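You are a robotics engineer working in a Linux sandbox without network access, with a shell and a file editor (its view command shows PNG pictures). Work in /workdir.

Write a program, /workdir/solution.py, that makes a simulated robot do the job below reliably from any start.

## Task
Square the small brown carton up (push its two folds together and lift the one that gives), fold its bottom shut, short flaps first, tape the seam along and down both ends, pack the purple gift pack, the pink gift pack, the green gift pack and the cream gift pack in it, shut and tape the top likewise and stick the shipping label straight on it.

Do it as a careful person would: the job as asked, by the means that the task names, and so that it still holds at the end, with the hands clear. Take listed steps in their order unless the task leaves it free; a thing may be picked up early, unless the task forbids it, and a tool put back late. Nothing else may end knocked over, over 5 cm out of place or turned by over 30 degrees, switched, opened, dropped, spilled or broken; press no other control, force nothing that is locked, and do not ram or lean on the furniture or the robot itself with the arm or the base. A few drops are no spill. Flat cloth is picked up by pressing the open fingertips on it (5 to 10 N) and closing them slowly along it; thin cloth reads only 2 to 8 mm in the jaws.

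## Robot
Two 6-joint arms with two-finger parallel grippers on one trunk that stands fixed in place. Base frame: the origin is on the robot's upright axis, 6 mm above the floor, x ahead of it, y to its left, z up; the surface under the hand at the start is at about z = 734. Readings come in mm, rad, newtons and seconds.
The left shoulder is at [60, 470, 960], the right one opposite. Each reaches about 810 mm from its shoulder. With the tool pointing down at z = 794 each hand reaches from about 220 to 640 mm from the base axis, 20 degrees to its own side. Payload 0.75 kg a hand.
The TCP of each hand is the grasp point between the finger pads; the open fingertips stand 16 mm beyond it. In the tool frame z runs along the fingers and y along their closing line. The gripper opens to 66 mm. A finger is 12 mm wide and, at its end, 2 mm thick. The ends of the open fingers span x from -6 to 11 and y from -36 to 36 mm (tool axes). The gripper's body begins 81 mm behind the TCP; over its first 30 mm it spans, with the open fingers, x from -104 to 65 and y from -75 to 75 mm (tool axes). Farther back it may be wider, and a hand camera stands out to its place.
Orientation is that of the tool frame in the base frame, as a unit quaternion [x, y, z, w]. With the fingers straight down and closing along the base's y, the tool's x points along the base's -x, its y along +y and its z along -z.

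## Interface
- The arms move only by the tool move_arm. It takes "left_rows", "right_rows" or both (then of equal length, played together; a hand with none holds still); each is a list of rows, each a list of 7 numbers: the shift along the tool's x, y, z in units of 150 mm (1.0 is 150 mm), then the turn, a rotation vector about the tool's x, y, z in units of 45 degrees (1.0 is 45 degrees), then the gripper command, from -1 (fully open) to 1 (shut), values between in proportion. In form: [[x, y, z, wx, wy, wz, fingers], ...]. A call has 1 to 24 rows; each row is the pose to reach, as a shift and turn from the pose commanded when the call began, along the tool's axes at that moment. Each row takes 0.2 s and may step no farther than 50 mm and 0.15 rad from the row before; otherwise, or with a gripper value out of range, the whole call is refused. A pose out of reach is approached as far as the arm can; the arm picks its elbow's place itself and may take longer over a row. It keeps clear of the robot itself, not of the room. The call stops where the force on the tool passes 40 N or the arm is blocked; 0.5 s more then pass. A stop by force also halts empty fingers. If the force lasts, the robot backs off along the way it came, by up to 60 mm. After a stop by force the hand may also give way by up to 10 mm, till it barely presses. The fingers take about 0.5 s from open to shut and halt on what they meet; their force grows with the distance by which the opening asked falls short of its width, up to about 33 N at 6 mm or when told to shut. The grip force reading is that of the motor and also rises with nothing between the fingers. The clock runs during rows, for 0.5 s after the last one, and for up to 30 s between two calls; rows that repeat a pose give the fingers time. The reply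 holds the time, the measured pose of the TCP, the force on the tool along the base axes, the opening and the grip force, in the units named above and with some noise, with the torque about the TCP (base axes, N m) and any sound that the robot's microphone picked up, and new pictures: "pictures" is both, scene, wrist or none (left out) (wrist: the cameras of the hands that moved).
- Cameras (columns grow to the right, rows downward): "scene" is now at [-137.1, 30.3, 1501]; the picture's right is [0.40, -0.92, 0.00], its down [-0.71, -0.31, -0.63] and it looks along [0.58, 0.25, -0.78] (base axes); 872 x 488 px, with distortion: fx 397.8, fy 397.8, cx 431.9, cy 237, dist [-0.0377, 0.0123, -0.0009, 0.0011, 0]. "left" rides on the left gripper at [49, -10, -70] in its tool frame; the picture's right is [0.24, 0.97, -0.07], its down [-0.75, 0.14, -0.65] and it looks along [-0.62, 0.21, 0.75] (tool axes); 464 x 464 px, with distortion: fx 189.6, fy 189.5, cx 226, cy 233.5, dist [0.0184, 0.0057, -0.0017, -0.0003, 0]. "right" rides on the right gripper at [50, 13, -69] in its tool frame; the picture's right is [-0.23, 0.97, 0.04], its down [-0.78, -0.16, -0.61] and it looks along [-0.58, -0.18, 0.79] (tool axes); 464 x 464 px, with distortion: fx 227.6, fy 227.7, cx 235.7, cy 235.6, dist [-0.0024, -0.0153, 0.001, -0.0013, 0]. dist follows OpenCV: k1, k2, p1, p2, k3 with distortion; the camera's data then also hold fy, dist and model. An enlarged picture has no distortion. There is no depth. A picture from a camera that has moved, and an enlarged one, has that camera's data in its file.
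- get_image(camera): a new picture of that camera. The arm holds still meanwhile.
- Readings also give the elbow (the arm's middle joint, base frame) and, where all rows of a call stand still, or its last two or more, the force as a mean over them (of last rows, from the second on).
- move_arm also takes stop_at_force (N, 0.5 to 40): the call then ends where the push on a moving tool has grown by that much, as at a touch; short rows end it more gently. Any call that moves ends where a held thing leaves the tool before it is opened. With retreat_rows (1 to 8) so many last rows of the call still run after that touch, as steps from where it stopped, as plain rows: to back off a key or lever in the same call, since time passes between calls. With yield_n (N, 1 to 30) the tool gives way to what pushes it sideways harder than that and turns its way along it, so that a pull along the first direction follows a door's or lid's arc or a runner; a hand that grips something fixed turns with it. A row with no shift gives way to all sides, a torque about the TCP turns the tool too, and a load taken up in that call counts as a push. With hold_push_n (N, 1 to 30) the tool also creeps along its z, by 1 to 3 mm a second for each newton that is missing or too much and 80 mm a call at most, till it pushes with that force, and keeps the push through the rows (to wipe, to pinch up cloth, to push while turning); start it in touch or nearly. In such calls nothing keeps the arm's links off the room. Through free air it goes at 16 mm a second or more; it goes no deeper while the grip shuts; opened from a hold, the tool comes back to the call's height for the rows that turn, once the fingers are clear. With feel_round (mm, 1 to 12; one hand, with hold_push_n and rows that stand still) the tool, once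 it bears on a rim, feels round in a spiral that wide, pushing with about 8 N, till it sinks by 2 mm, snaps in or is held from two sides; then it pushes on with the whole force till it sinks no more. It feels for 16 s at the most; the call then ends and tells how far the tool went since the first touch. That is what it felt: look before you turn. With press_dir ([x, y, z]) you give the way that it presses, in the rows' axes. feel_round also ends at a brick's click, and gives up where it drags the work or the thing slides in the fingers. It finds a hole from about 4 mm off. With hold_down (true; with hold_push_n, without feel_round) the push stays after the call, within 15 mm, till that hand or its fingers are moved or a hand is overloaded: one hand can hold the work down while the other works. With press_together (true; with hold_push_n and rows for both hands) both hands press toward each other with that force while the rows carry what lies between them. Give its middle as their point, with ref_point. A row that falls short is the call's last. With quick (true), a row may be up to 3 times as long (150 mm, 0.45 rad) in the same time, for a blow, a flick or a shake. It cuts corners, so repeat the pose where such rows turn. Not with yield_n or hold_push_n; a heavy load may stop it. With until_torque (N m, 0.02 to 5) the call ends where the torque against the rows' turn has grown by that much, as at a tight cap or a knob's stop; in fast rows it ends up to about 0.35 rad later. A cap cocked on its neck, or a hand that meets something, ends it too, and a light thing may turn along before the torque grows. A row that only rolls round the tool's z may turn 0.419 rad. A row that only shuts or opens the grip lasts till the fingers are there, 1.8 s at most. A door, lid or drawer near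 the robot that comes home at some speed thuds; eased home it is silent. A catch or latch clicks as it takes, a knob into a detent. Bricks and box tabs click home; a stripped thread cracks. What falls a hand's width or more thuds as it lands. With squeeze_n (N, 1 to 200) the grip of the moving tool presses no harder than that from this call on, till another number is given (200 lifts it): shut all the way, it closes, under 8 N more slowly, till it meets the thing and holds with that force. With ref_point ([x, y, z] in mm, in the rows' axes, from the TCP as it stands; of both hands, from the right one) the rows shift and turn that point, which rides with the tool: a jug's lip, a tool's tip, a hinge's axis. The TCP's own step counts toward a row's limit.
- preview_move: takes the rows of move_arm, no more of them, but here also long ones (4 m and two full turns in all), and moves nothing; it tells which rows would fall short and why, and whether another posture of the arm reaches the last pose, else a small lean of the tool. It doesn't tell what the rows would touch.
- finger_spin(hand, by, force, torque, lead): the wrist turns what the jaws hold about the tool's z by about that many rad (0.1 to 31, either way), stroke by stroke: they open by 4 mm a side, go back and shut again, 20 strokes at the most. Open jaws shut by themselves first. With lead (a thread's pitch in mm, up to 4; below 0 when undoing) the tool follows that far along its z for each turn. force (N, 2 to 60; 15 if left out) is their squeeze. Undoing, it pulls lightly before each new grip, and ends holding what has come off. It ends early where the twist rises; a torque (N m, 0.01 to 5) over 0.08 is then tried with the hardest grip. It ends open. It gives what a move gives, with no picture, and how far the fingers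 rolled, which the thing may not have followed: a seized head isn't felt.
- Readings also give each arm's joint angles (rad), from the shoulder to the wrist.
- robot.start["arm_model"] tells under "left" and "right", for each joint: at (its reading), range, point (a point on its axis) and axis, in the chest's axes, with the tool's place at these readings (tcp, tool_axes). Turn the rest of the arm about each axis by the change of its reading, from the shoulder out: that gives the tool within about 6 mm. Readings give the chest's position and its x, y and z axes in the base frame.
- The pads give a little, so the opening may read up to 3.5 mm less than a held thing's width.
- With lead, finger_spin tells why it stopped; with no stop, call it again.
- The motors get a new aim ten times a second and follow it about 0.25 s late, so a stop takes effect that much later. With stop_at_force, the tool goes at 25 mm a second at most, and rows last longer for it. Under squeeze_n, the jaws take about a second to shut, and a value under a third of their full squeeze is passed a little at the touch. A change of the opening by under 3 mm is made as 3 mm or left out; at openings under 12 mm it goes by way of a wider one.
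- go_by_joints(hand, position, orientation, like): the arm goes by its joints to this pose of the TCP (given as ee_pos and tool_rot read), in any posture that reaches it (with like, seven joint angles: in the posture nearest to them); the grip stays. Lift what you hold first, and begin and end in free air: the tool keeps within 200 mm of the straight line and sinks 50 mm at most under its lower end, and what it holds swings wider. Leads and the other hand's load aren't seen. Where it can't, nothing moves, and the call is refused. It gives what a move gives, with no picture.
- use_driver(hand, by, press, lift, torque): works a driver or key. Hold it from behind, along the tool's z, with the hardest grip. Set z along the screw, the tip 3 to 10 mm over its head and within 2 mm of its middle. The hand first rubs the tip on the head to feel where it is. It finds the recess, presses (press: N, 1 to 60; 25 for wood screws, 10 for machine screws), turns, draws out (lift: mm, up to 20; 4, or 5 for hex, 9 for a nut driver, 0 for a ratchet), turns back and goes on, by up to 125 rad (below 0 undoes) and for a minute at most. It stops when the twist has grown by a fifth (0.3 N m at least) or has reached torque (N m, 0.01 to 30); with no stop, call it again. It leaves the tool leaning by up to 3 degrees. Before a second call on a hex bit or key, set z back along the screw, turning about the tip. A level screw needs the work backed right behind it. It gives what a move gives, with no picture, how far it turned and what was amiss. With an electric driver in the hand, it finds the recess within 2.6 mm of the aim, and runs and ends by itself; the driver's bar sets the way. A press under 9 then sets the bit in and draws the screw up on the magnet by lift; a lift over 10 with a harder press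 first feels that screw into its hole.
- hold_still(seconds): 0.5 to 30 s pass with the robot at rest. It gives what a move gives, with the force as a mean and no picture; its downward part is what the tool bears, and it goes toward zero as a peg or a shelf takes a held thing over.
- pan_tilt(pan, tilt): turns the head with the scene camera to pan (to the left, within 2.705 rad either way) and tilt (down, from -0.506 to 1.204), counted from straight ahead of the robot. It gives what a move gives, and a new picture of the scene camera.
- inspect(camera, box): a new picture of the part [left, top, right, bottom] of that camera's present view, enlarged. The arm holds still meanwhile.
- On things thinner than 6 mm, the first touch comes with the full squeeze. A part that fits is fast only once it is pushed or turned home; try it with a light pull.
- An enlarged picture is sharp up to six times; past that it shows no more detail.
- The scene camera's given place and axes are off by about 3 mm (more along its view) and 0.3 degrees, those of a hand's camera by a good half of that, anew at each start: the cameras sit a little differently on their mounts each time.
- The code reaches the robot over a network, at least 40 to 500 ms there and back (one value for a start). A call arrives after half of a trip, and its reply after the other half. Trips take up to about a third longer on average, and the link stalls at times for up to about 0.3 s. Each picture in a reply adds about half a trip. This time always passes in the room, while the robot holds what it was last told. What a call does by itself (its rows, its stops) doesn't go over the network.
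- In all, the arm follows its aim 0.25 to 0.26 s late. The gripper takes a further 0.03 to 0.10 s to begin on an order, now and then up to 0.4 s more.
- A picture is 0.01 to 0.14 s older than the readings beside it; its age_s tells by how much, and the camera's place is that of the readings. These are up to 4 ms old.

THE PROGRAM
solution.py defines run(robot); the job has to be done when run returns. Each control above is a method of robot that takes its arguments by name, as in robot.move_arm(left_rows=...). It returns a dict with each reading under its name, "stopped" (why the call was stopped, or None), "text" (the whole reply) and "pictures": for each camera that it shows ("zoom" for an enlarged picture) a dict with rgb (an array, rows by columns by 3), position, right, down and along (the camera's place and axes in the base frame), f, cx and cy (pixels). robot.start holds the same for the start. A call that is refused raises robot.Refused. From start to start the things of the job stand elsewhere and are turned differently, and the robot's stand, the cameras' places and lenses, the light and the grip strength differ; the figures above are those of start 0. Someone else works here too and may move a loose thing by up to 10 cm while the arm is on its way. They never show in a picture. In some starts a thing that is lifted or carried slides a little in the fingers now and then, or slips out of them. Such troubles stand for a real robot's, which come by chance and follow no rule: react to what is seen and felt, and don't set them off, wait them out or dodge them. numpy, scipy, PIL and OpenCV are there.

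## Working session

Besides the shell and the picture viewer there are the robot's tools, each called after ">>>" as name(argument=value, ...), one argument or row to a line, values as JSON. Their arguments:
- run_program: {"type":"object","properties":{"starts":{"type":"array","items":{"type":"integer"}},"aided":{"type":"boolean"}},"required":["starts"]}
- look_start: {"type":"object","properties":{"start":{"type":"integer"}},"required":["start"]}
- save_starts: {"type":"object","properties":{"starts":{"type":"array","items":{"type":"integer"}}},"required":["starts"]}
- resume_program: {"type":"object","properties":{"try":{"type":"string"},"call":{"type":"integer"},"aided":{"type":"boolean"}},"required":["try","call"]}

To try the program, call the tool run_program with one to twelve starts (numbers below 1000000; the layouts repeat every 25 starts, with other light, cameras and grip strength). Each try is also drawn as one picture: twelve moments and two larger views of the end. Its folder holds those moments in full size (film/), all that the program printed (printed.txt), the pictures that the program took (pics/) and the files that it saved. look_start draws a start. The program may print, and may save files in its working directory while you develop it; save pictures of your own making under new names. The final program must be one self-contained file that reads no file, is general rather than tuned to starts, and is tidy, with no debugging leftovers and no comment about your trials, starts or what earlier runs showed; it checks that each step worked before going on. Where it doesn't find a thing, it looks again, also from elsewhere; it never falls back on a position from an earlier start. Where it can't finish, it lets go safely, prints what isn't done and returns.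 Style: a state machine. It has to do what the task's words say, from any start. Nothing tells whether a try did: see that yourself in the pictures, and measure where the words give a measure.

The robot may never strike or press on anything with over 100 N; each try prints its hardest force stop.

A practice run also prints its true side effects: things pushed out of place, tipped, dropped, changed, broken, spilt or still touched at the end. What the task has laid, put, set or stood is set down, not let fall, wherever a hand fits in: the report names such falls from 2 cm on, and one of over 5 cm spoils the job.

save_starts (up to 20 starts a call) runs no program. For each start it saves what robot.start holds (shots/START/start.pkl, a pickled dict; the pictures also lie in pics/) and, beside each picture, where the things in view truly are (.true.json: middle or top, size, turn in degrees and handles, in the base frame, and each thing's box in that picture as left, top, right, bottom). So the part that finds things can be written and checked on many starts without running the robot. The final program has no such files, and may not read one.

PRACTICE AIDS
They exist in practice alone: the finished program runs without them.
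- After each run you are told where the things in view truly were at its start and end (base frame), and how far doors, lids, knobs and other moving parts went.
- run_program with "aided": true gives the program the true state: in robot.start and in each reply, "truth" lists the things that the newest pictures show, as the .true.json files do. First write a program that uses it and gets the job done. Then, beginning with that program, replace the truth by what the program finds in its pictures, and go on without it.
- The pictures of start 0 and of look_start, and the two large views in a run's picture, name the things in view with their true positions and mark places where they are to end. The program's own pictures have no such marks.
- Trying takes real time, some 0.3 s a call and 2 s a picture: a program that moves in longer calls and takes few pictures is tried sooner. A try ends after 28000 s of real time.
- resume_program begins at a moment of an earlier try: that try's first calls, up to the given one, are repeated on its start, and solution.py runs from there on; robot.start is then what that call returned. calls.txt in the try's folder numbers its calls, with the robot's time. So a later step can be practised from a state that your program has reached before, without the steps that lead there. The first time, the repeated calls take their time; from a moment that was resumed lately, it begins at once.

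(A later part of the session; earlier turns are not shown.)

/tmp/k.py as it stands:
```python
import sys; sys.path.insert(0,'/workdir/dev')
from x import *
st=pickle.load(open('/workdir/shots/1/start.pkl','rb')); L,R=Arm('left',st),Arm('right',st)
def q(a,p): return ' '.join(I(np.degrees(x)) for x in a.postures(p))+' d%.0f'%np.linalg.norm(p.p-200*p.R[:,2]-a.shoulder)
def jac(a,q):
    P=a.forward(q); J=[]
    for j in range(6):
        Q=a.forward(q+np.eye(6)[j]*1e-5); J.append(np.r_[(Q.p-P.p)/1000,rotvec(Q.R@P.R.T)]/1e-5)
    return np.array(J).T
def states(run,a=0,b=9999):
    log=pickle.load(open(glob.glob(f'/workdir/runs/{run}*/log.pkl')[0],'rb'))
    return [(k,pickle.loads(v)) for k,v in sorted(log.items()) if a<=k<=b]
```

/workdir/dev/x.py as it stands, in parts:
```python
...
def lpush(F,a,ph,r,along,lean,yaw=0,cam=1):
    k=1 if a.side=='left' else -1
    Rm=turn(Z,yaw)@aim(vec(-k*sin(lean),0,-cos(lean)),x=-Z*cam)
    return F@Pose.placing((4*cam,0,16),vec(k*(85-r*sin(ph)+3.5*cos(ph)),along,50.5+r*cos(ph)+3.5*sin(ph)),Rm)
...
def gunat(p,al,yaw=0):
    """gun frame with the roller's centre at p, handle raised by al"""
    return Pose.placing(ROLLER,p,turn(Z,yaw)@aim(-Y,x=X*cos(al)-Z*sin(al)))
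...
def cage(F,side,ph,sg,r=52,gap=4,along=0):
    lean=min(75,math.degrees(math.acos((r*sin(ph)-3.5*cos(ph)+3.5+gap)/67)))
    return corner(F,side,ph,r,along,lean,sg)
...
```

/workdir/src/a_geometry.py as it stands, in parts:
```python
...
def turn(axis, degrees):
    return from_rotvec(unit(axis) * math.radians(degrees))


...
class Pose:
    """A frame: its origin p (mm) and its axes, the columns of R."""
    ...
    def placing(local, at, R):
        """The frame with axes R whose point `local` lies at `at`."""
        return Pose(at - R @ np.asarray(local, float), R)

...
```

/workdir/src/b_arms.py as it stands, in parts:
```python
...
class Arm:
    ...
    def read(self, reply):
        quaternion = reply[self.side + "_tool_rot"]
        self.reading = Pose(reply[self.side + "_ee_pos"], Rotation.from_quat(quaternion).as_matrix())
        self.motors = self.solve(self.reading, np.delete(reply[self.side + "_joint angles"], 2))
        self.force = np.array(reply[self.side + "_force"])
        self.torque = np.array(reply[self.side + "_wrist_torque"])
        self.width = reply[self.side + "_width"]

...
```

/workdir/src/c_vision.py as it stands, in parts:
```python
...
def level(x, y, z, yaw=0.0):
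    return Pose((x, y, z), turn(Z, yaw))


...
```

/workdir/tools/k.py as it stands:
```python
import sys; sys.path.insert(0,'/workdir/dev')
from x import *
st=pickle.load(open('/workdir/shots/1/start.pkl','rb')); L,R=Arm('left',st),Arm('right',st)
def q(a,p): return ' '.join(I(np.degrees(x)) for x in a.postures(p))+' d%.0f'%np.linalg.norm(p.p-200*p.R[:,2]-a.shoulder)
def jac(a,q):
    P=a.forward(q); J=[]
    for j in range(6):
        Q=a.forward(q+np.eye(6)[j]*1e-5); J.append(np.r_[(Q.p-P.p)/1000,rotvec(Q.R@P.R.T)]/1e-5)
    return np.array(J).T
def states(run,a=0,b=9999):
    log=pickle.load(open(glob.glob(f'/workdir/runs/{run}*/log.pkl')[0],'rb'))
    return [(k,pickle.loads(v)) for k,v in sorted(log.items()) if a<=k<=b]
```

```bash
cd /workdir
python3 - <<'EOF'
exec(open('tools/k.py').read())
H=Pose.placing((2,0,16),(-35,-20,-16),aim(-Z*cos(42)+X*sin(42),y=Y))
for yaw,cx,cy in ((22,410,-35),(30,410,-35),(38,400,-35)):
    for zt in (924,842):
      print('yaw',yaw,'c',cx,cy,'zt',zt)
      for dx,dz,al in ((165,-10,62),(136,-58,62),(136,0,62),(-40,12,46),(-124,12,46),(-136,-58,44),(-150,-58,75)):
        p=gunat(vec(cx,cy,zt+dz)+turn(Z,yaw)@X*dx,al,yaw)@H
        print('  ',dx,dz,al,I(p.p),q(R,p).split()[::2],'r%.0f'%np.hypot(*(p.p-R.shoulder)[:2]))
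      F=level(cx,cy,zt-52,90+yaw)
      print('  L',[q(L,p).split()[0] for p in(cage(F,'back',0,1),cage(F,'back',45,1),cage(F,'back',90,1),lpush(F,L,40,70,0,55,0,-1),lpush(F,L,90,100,0,65,0,-1))])
      print('  R',[q(R,p).split()[0] for p in(cage(F,'front',0,1),cage(F,'front',90,1))])
EOF
```

```text
yaw 22 c 410 -35 zt 924
   165 -10 62 [505,6,1092] ['[35,45,30,43,72,90]', 'd598'] r652
   136 -58 62 [478,-5,1044] ['[36,33,59,49,59,76]', 'd553'] r625
   136 0 62 [478,-5,1102] ['[36,34,47,44,67,86]', 'd577'] r625
   -40 12 46 [271,-88,1090] ['[49,-14,119,59,31,56]', 'd357'] r436
   -124 12 46 [193,-120,1090] ['[60,-28,131,46,24,74]', 'd306'] r375
   -136 -58 44 [177,-126,1016] ['[64,-25,144,95,14,24]', 'd241'] r363
   -150 -58 75 [251,-96,1053] ['[46,-7,113,51,52,82]', 'd381'] r420
  L ['[43,16,126,142,42,-67]', '[47,15,109,67,18,11]', '[51,24,87,12,43,66]', '[49,15,101,56,19,114]', '[50,29,96,119,18,52]']
  R ['[18,38,84,75,85,148]', '[35,32,74,28,70,-176]']
yaw 22 c 410 -35 zt 842
   165 -10 62 [505,6,1010] ['[35,42,52,49,59,75]', 'd568'] r652
   136 -58 62 [478,-5,962] ['[36,37,70,56,51,63]', 'd528'] r625
   136 0 62 [478,-5,1020] ['[36,34,63,51,56,72]', 'd545'] r625
   -40 12 46 [271,-88,1008] ['[49,-7,129,90,27,22]', 'd312'] r436
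   -124 12 46 [193,-120,1008] ['[60,-21,142,94,17,23]', 'd251'] r375
   -136 -58 44 [177,-126,934] ['[64,-10,152,150,27,-34]', 'd201'] r363
   -150 -58 75 [251,-96,971] ['[46,-1,123,64,43,64]', 'd340'] r420
  L ['[43,30,126,149,54,-78]', '[47,25,112,111,17,-36]', '[51,31,92,15,31,61]', '[49,23,106,99,16,70]', '[50,39,97,140,26,29]']
  R ['[18,48,84,76,83,138]', '[35,38,80,31,60,177]']
yaw 30 c 410 -35 zt 924
   165 -10 62 [498,19,1092] ['[36,55,11,45,83,91]', 'd617'] r656
   136 -58 62 [473,4,1044] ['[36,39,50,50,68,74]', 'd572'] r629
   136 0 62 [473,4,1102] ['[36,42,33,46,77,84]', 'd595'] r629
   -40 12 46 [280,-107,1090] ['[41,-12,117,64,45,45]', 'd364'] r425
   -124 12 46 [207,-149,1090] ['[46,-28,131,61,42,51]', 'd304'] r353
   -136 -58 44 [192,-158,1016] ['[48,-26,145,83,34,24]', 'd236'] r339
   -150 -58 75 [261,-118,1053] ['[40,-5,111,52,62,73]', 'd390'] r406
  L ['[50,14,129,165,39,-81]', '[52,13,111,53,8,32]', '[53,23,88,5,41,81]', '[53,14,102,33,11,143]', '[53,28,98,151,12,26]']
  R ['[19,46,69,72,94,153]', '[34,37,65,28,77,178]']
yaw 30 c 410 -35 zt 842
   165 -10 62 [498,19,1010] ['[36,49,39,49,69,74]', 'd588'] r656
   136 -58 62 [473,4,962] ['[36,41,62,55,59,61]', 'd548'] r629
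   136 0 62 [473,4,1020] ['[36,39,54,51,65,70]', 'd564'] r629
   -40 12 46 [280,-107,1008] ['[41,-5,128,82,40,21]', 'd319'] r425
   -124 12 46 [207,-149,1008] ['[46,-21,143,83,36,22]', 'd249'] r353
   -136 -58 44 [192,-158,934] ['[48,-11,154,115,38,-16]', 'd195'] r339
   -150 -58 75 [261,-118,971] ['[40,1,121,61,53,57]', 'd350'] r406
  L ['[50,29,129,168,53,-85]', '[52,24,114,145,11,-61]', '[53,31,93,6,29,79]', '[53,22,108,127,8,48]', '[53,38,99,164,23,12]']
  R ['[19,55,69,71,91,144]', '[34,42,72,30,67,172]']
yaw 38 c 400 -35 zt 924
   165 -10 62 [480,31,1092] ['[37,55,11,49,88,86]', 'd628'] r653
   136 -58 62 [457,13,1044] ['[37,43,42,51,75,71]', 'd583'] r625
   136 0 62 [457,13,1102] ['[37,53,11,49,89,87]', 'd606'] r625
   -40 12 46 [281,-124,1090] ['[36,-10,116,65,57,37]', 'd371'] r411
   -124 12 46 [215,-176,1090] ['[35,-27,130,64,59,39]', 'd309'] r332
   -136 -58 44 [201,-187,1016] ['[34,-25,144,76,53,18]', 'd242'] r317
   -150 -58 75 [264,-138,1053] ['[36,-3,109,52,72,65]', 'd399'] r390
  L ['[60,13,130,-168,39,-97]', '[58,12,112,-51,6,144]', '[57,22,90,-4,41,97]', '[58,13,104,-31,10,-146]', '[58,27,99,-156,13,-22]']
  R ['[20,53,55,70,102,157]', '[35,40,59,28,83,173]']
yaw 38 c 400 -35 zt 842
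   165 -10 62 [480,31,1010] ['[37,55,27,50,78,74]', 'd600'] r653
   136 -58 62 [457,13,962] ['[37,44,56,55,67,59]', 'd560'] r625
   136 0 62 [457,13,1020] ['[37,43,48,52,72,67]', 'd576'] r625
   -40 12 46 [281,-124,1008] ['[36,-4,126,77,51,18]', 'd328'] r411
   -124 12 46 [215,-176,1008] ['[35,-19,141,76,52,18]', 'd255'] r332
   -136 -58 44 [201,-187,934] ['[34,-10,152,95,51,-11]', 'd202'] r317
   -150 -58 75 [264,-138,971] ['[36,3,118,58,63,51]', 'd360'] r390
  L ['[60,29,130,-171,54,-93]', '[58,23,116,-153,11,-112]', '[57,30,95,-5,28,99]', '[58,21,109,-136,7,-41]', '[58,38,100,-167,23,-10]']
  R ['[20,62,55,68,99,149]', '[35,45,66,29,73,167]']
```

```bash
cd /workdir && ls && ls src dev tools && wc -l src/*.py dev/*.py
```

```text
dev
pics
runs
shots
solution.py
src
start0
tools
v
dev:
__pycache__
an1.py
an2.py
an3.py
h.py
lib.py
x.py

src:
a_geometry.py
b_arms.py
c_vision.py
d_carton.py

tools:
dry.py
f.sh
j.py
k.py
lay.py
mont.py
o.sh
truepose.py
v.sh
   98 src/a_geometry.py
  223 src/b_arms.py
  157 src/c_vision.py
   39 src/d_carton.py
   11 dev/an1.py
   14 dev/an2.py
   12 dev/an3.py
   75 dev/h.py
  125 dev/lib.py
  450 dev/x.py
 1204 total
```

```bash
cd /workdir && cat src/a_geometry.py src/b_arms.py
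```

```text
import math
import re

import cv2
import numpy as np
from scipy import ndimage
from scipy.optimize import least_squares
from scipy.spatial.transform import Rotation

X, Y, Z = np.eye(3)
OPEN, SHUT = -1.0, 1.0


# ---------------------------------------------------------------- geometry

def vec(*values):
    return np.array(values, float)


def unit(v):
    v = np.asarray(v, float)
    return v / np.linalg.norm(v, axis=-1, keepdims=True)


def cos(degrees):
    return math.cos(math.radians(degrees))


def sin(degrees):
    return math.sin(math.radians(degrees))


def heading(v):
    return math.degrees(math.atan2(v[1], v[0]))


def wrapped(angle, period=360.0):
    return (angle + period / 2) % period - period / 2


def turn(axis, degrees):
    return from_rotvec(unit(axis) * math.radians(degrees))


def from_rotvec(v):
    return cv2.Rodrigues(np.asarray(v, float))[0]


def rotvec(matrix):
    return Rotation.from_matrix(matrix).as_rotvec()


def aim(z, x=None, y=None):
    """Axes with the given z, and with x or y as near as can be to the given one."""
    z = unit(z)
    if x is None:
        x = np.cross(y, z)
    x = unit(x - z * (z @ x))
    return np.column_stack([x, np.cross(z, x), z])


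class Pose:
    """A frame: its origin p (mm) and its axes, the columns of R."""

    def __init__(self, p=(0, 0, 0), R=None):
        self.p = np.array(p, float)
        self.R = np.eye(3) if R is None else np.array(R, float)

    @staticmethod
    def placing(local, at, R):
        """The frame with axes R whose point `local` lies at `at`."""
        return Pose(at - R @ np.asarray(local, float), R)

    def __matmul__(self, other):
        if isinstance(other, Pose):
            return Pose(self.p + self.R @ other.p, self.R @ other.R)
        return np.asarray(other, float) @ self.R.T + self.p

    def inverse(self):
        return Pose(-self.R.T @ self.p, self.R.T)

    def shifted(self, by):
        return Pose(self.p + by, self.R)

    def turned(self, axis, degrees, about=None):
        about = self.p if about is None else about
        R = turn(axis, degrees)
        return Pose(about + R @ (self.p - about), R @ self.R)

    def toward(self, other, part):
        return Pose(self.p + part * (other.p - self.p),
                    self.R @ from_rotvec(part * rotvec(self.R.T @ other.R)))

    def gap(self, other):
        """Distance (mm) and angle (rad) to another frame."""
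        return np.linalg.norm(other.p - self.p), np.linalg.norm(rotvec(self.R.T @ other.R))


# ---------------------------------------------------------------- arms

class Trouble(Exception):
    """A step did not work."""


class Arm:
    """One arm: its kinematics, the zero errors and the lag of its joints, and its commanded pose."""

    UPPER, FORE, HAND, CROOK = 305.8, 300.0, 199.7, 0.1959
    LOW = vec(-3.05, -1.81, 0.22, -3.05, -1.83, -3.05)
    HIGH = vec(3.05, 1.22, 3.10, 3.05, 2.19, 3.05)
    LAG = vec(0.004, 0.001, 0.001, 0.004, 0.005, 0.004)
    SOFT = vec(0.0, 5.5, 3.0, 15.0, 10.0, 40.0) * 1e-6
    load = 0.0

    def __init__(self, side, reply):
        self.side = side
        sign = -1.0 if side == "left" else 1.0
        self.signs = vec(sign, 1, 1, sign, 1, sign)
        self.shoulder = vec(60, -470 * sign, 960)
        self.zero = np.zeros(6)
        self.grip = OPEN
        self.read(reply)
        self.command = self.reading

    def read(self, reply):
        quaternion = reply[self.side + "_tool_rot"]
        self.reading = Pose(reply[self.side + "_ee_pos"], Rotation.from_quat(quaternion).as_matrix())
        self.motors = self.solve(self.reading, np.delete(reply[self.side + "_joint angles"], 2))
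        self.force = np.array(reply[self.side + "_force"])
        self.torque = np.array(reply[self.side + "_wrist_torque"])
        self.width = reply[self.side + "_width"]

    @property
    def joints(self):
        return self.motors + self.zero

    @property
    def pose(self):
        return self.forward(self.joints)

    def chain(self, joints):
        """The frames of the upper arm, the forearm, the wrist and the tool."""
        q = joints * self.signs
        waist = from_rotvec(Z * q[0])
        upper = Pose(self.shoulder, waist @ from_rotvec(Y * (q[1] + self.CROOK)))
        fore = Pose(upper @ (0, 0, self.UPPER), waist @ from_rotvec(Y * (q[1] + q[2])) @ from_rotvec(Z * q[3]))
        wrist = fore @ Pose((0, 0, self.FORE), from_rotvec(Y * q[4]))
        return upper, fore, wrist, wrist @ Pose((0, 0, self.HAND), from_rotvec(Z * q[5]))

    def forward(self, joints):
        return self.chain(joints)[-1]

    def droop(self, joints):
        """How far the joints sag under the arm's weight and its load, and how far friction holds them back."""
        upper, fore, wrist, tool = self.chain(joints)
        axes = np.array([Z, upper.R[:, 1], upper.R[:, 1], fore.R[:, 2], fore.R[:, 1], tool.R[:, 2]])
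        origins = np.array([upper.p, upper.p, fore.p, wrist.p, wrist.p, wrist.p])

        def levers(point):
            return np.cross(axes, point - origins)[:, 2] * self.signs * self.SOFT

        own = (4.5 * levers(wrist.p) + 3.6 * levers(tool.p)) * vec(1, 1, 0.8, 0.2, 0.2, 0)
        held = self.load * levers(tool @ (-60, 0, 20))
        return 0.85 * own + held, self.LAG + 0.9 * np.abs(own) + 0.25 * np.abs(held)

    def postures(self, pose):
        """The joint angles for a pose, with the wrist bent either way."""
        w = pose.p - self.HAND * pose.R[:, 2] - self.shoulder
        a, b = self.UPPER, self.FORE
        bend = math.acos(np.clip((w @ w - a * a - b * b) / (2 * a * b), -1, 1))
        lean = math.atan2(math.hypot(w[0], w[1]), w[2]) - math.atan2(b * math.sin(bend), a + b * math.cos(bend))
        base = [math.atan2(w[1], w[0]), lean - self.CROOK, bend + self.CROOK]
        M = (from_rotvec(Z * base[0]) @ from_rotvec(Y * (lean + bend))).T @ pose.R
        wrist = vec(math.atan2(M[1, 2], M[0, 2]), math.acos(np.clip(M[2, 2], -1, 1)), math.atan2(M[2, 1], -M[2, 0]))
        flipped = wrapped(vec(wrist[0] + math.pi, -wrist[1], wrist[2] + math.pi), 2 * math.pi)
        return [np.r_[base, q] * self.signs for q in (wrist, flipped)]

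    def solve(self, pose, near):
        """The joint angles for a pose, in the posture nearest to `near`."""
        both = [near + wrapped(q - near, 2 * math.pi) for q in self.postures(pose)]
        return min(both, key=lambda q: np.abs(q - near).sum())

    def leeway(self, way, joints):
        """How far (rad) the joints stay from their ends on a way that begins with these angles."""
        track = [joints]
        for a, b in zip(way, way[1:]):
            count = math.ceil((np.array(a.gap(b)) / (30.0, 0.12)).max())
            for k in range(count):
                track.append(self.solve(a.toward(b, (k + 1) / count), track[-1]))
        track = np.array(track) - self.zero
        jerk = np.abs(np.diff(track, axis=0)).max(initial=0.0)
        return min((track - self.LOW).min(), (self.HIGH - track).min(), 0.9 - jerk)

    def best(self, ways):
        """Of several ways, the one that suits the arm best, the posture to begin in, and its leeway."""
        options = [(way, q, self.leeway(way, q)) for way in ways for q in self.postures(way[0])]
        return max(options, key=lambda o: min(o[2], 0.25) - 0.01 * np.abs(o[1] - self.joints).sum())

    def commands(self, poses):
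        """Poses to command so that the lagging joints pass through the given ones."""
        q = self.joints
        lead = self.solve(self.command, self.motors) - self.motors
        out = []
        for pose in poses:
            step = self.solve(pose, q) - q
            q = q + step
            sag, lag = self.droop(q)
            full = sag + np.sign(step) * lag
            lead = sag + (lead - sag) * np.exp(-np.abs(step).max() / 0.08)
            span = np.where((full - lead) * step > 0, 0.004, 0.05)
            lead = lead + (full - lead) * (1 - np.exp(-np.abs(step) / span))
            out.append(self.forward(q - self.zero + lead))
        return out

    def rows(self, commands, grips):
        back = self.command.inverse()
        steps = [back @ pose for pose in commands]
        return [[*(s.p / 150).tolist(), *(rotvec(s.R) / (math.pi / 4)).tolist(), float(g)] for s, g in zip(steps, grips)]

    def halted(self, on_line, commands):
        """Work out what is commanded after a stop."""
        self.command = self.reading
        if on_line and len(commands) > 1:
            along = commands[-1].p - commands[-2].p
            part = (self.reading.p - commands[-1].p) @ along / max(along @ along, 1e-6)
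            self.command = commands[-1].shifted(part * along)


class Rig:
    """The robot's controls, in terms of poses in the base frame."""

    def __init__(self, robot):
        self.robot = robot
        self.left, self.right = Arm("left", robot.start), Arm("right", robot.start)
        self.arms = {"left": self.left, "right": self.right}
        self.scene = robot.start["pictures"].get("scene")

    def call(self, name, **arguments):
        reply = getattr(self.robot, name)(**arguments)
        if "left_ee_pos" in reply:
            self.left.read(reply)
            self.right.read(reply)
        self.scene = reply.get("pictures", {}).get("scene", self.scene)
        return reply

    def move(self, ways, mm=35.0, rad=0.12, grip=None, **options):
        """Move arms through their lists of poses, in step. False if the move was stopped."""
        ways = {arm: [arm.pose] + (way if isinstance(way, list) else [way]) for arm, way in ways.items()}
        tracks = {arm: [] for arm in ways}
        for leg in range(len(next(iter(ways.values()))) - 1):
            gaps = np.array([way[leg].gap(way[leg + 1]) for way in ways.values()])
            count = max(1, math.ceil((gaps / (mm, rad)).max()))
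            for arm, way in ways.items():
                tracks[arm] += [way[leg].toward(way[leg + 1], (k + 1) / count) for k in range(count)]
        if grip is not None:
            for arm in ways:
                arm.grip = grip
        return self.play({arm: arm.commands(track) for arm, track in tracks.items()}, **options)

    def play(self, commands, ease=None, carrying=False, **options):
        """Send commanded poses as rows, split so that no row and no call is too long."""
        last = {arm: arm.command for arm in commands}
        rows = []
        for poses in zip(*commands.values()):
            poses = dict(zip(commands, poses))
            count = math.ceil((np.array([last[a].gap(poses[a]) for a in poses]) / (45.0, 0.14)).max()) or 1
            rows += [{a: last[a].toward(poses[a], (k + 1) / count) for a in poses} for k in range(count)]
            last = poses
        while rows:
            part, arguments = rows[:24], {}
            for arm in commands:
                grips = np.linspace(arm.grip, arm.grip if ease is None else ease, len(rows) + 1)[1:25]
                arguments[arm.side + "_rows"] = arm.rows([row[arm] for row in part], grips)
                arm.grip = grips[-1]
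            reply = self.call("move_arm", **arguments, **options)
            why = reply["stopped"] or ""
            if why or "out of reach" in reply["text"]:
                done = int(next(iter(re.findall(r"in row (\d+)", why)), len(part)))
                for arm in self.arms.values():
                    arm.halted("row's line" in why, [arm.command] + [row[arm] for row in part[:done] if arm in row])
                if carrying or "left the tool" not in why:
                    return False
                rest = rows[done:] or rows[-1:]
                return self.play({arm: [row[arm] for row in rest] for arm in commands}, ease, **options)
            for arm in commands:
                arm.command = part[-1][arm]
            rows = rows[24:]
        return True

    def settle(self, goals, within=1.5, tries=3):
        """Correct what is left between the arms and their goals."""
        for _ in range(tries):
            off = {arm: goal for arm, goal in goals.items() if arm.pose.gap(goal)[0] > within}
            if off:
                self.move(off)

    def fingers(self, arm, grip, **options):
        arm.grip = grip
        self.play({arm: [arm.command] * 2}, **options)

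    def swing(self, arm, joints):
        """Go by the joints, through free air."""
        pose = arm.forward(joints - arm.zero)
        reply = self.call("go_by_joints", hand=arm.side, position=pose.p.tolist(),
                          orientation=Rotation.from_matrix(pose.R).as_quat().tolist(),
                          like=np.insert(joints - arm.zero, 2, 0.0).tolist())
        arm.command = arm.reading if reply["stopped"] else pose

    def begin(self, arm, *ways):
        """Swing to the beginning of the way that suits the arm best, and give that way."""
        way, joints, leeway = arm.best(ways)
        if leeway < 0:
            raise Trouble(f"the {arm.side} hand does not reach there")
        self.swing(arm, joints)
        return way

    def touch(self, arm, by, force=10.0):
        """Go slowly until the tool meets something firm. True if it did."""
        return not self.move({arm: arm.pose.shifted(by)}, mm=3.0, stop_at_force=force)
```

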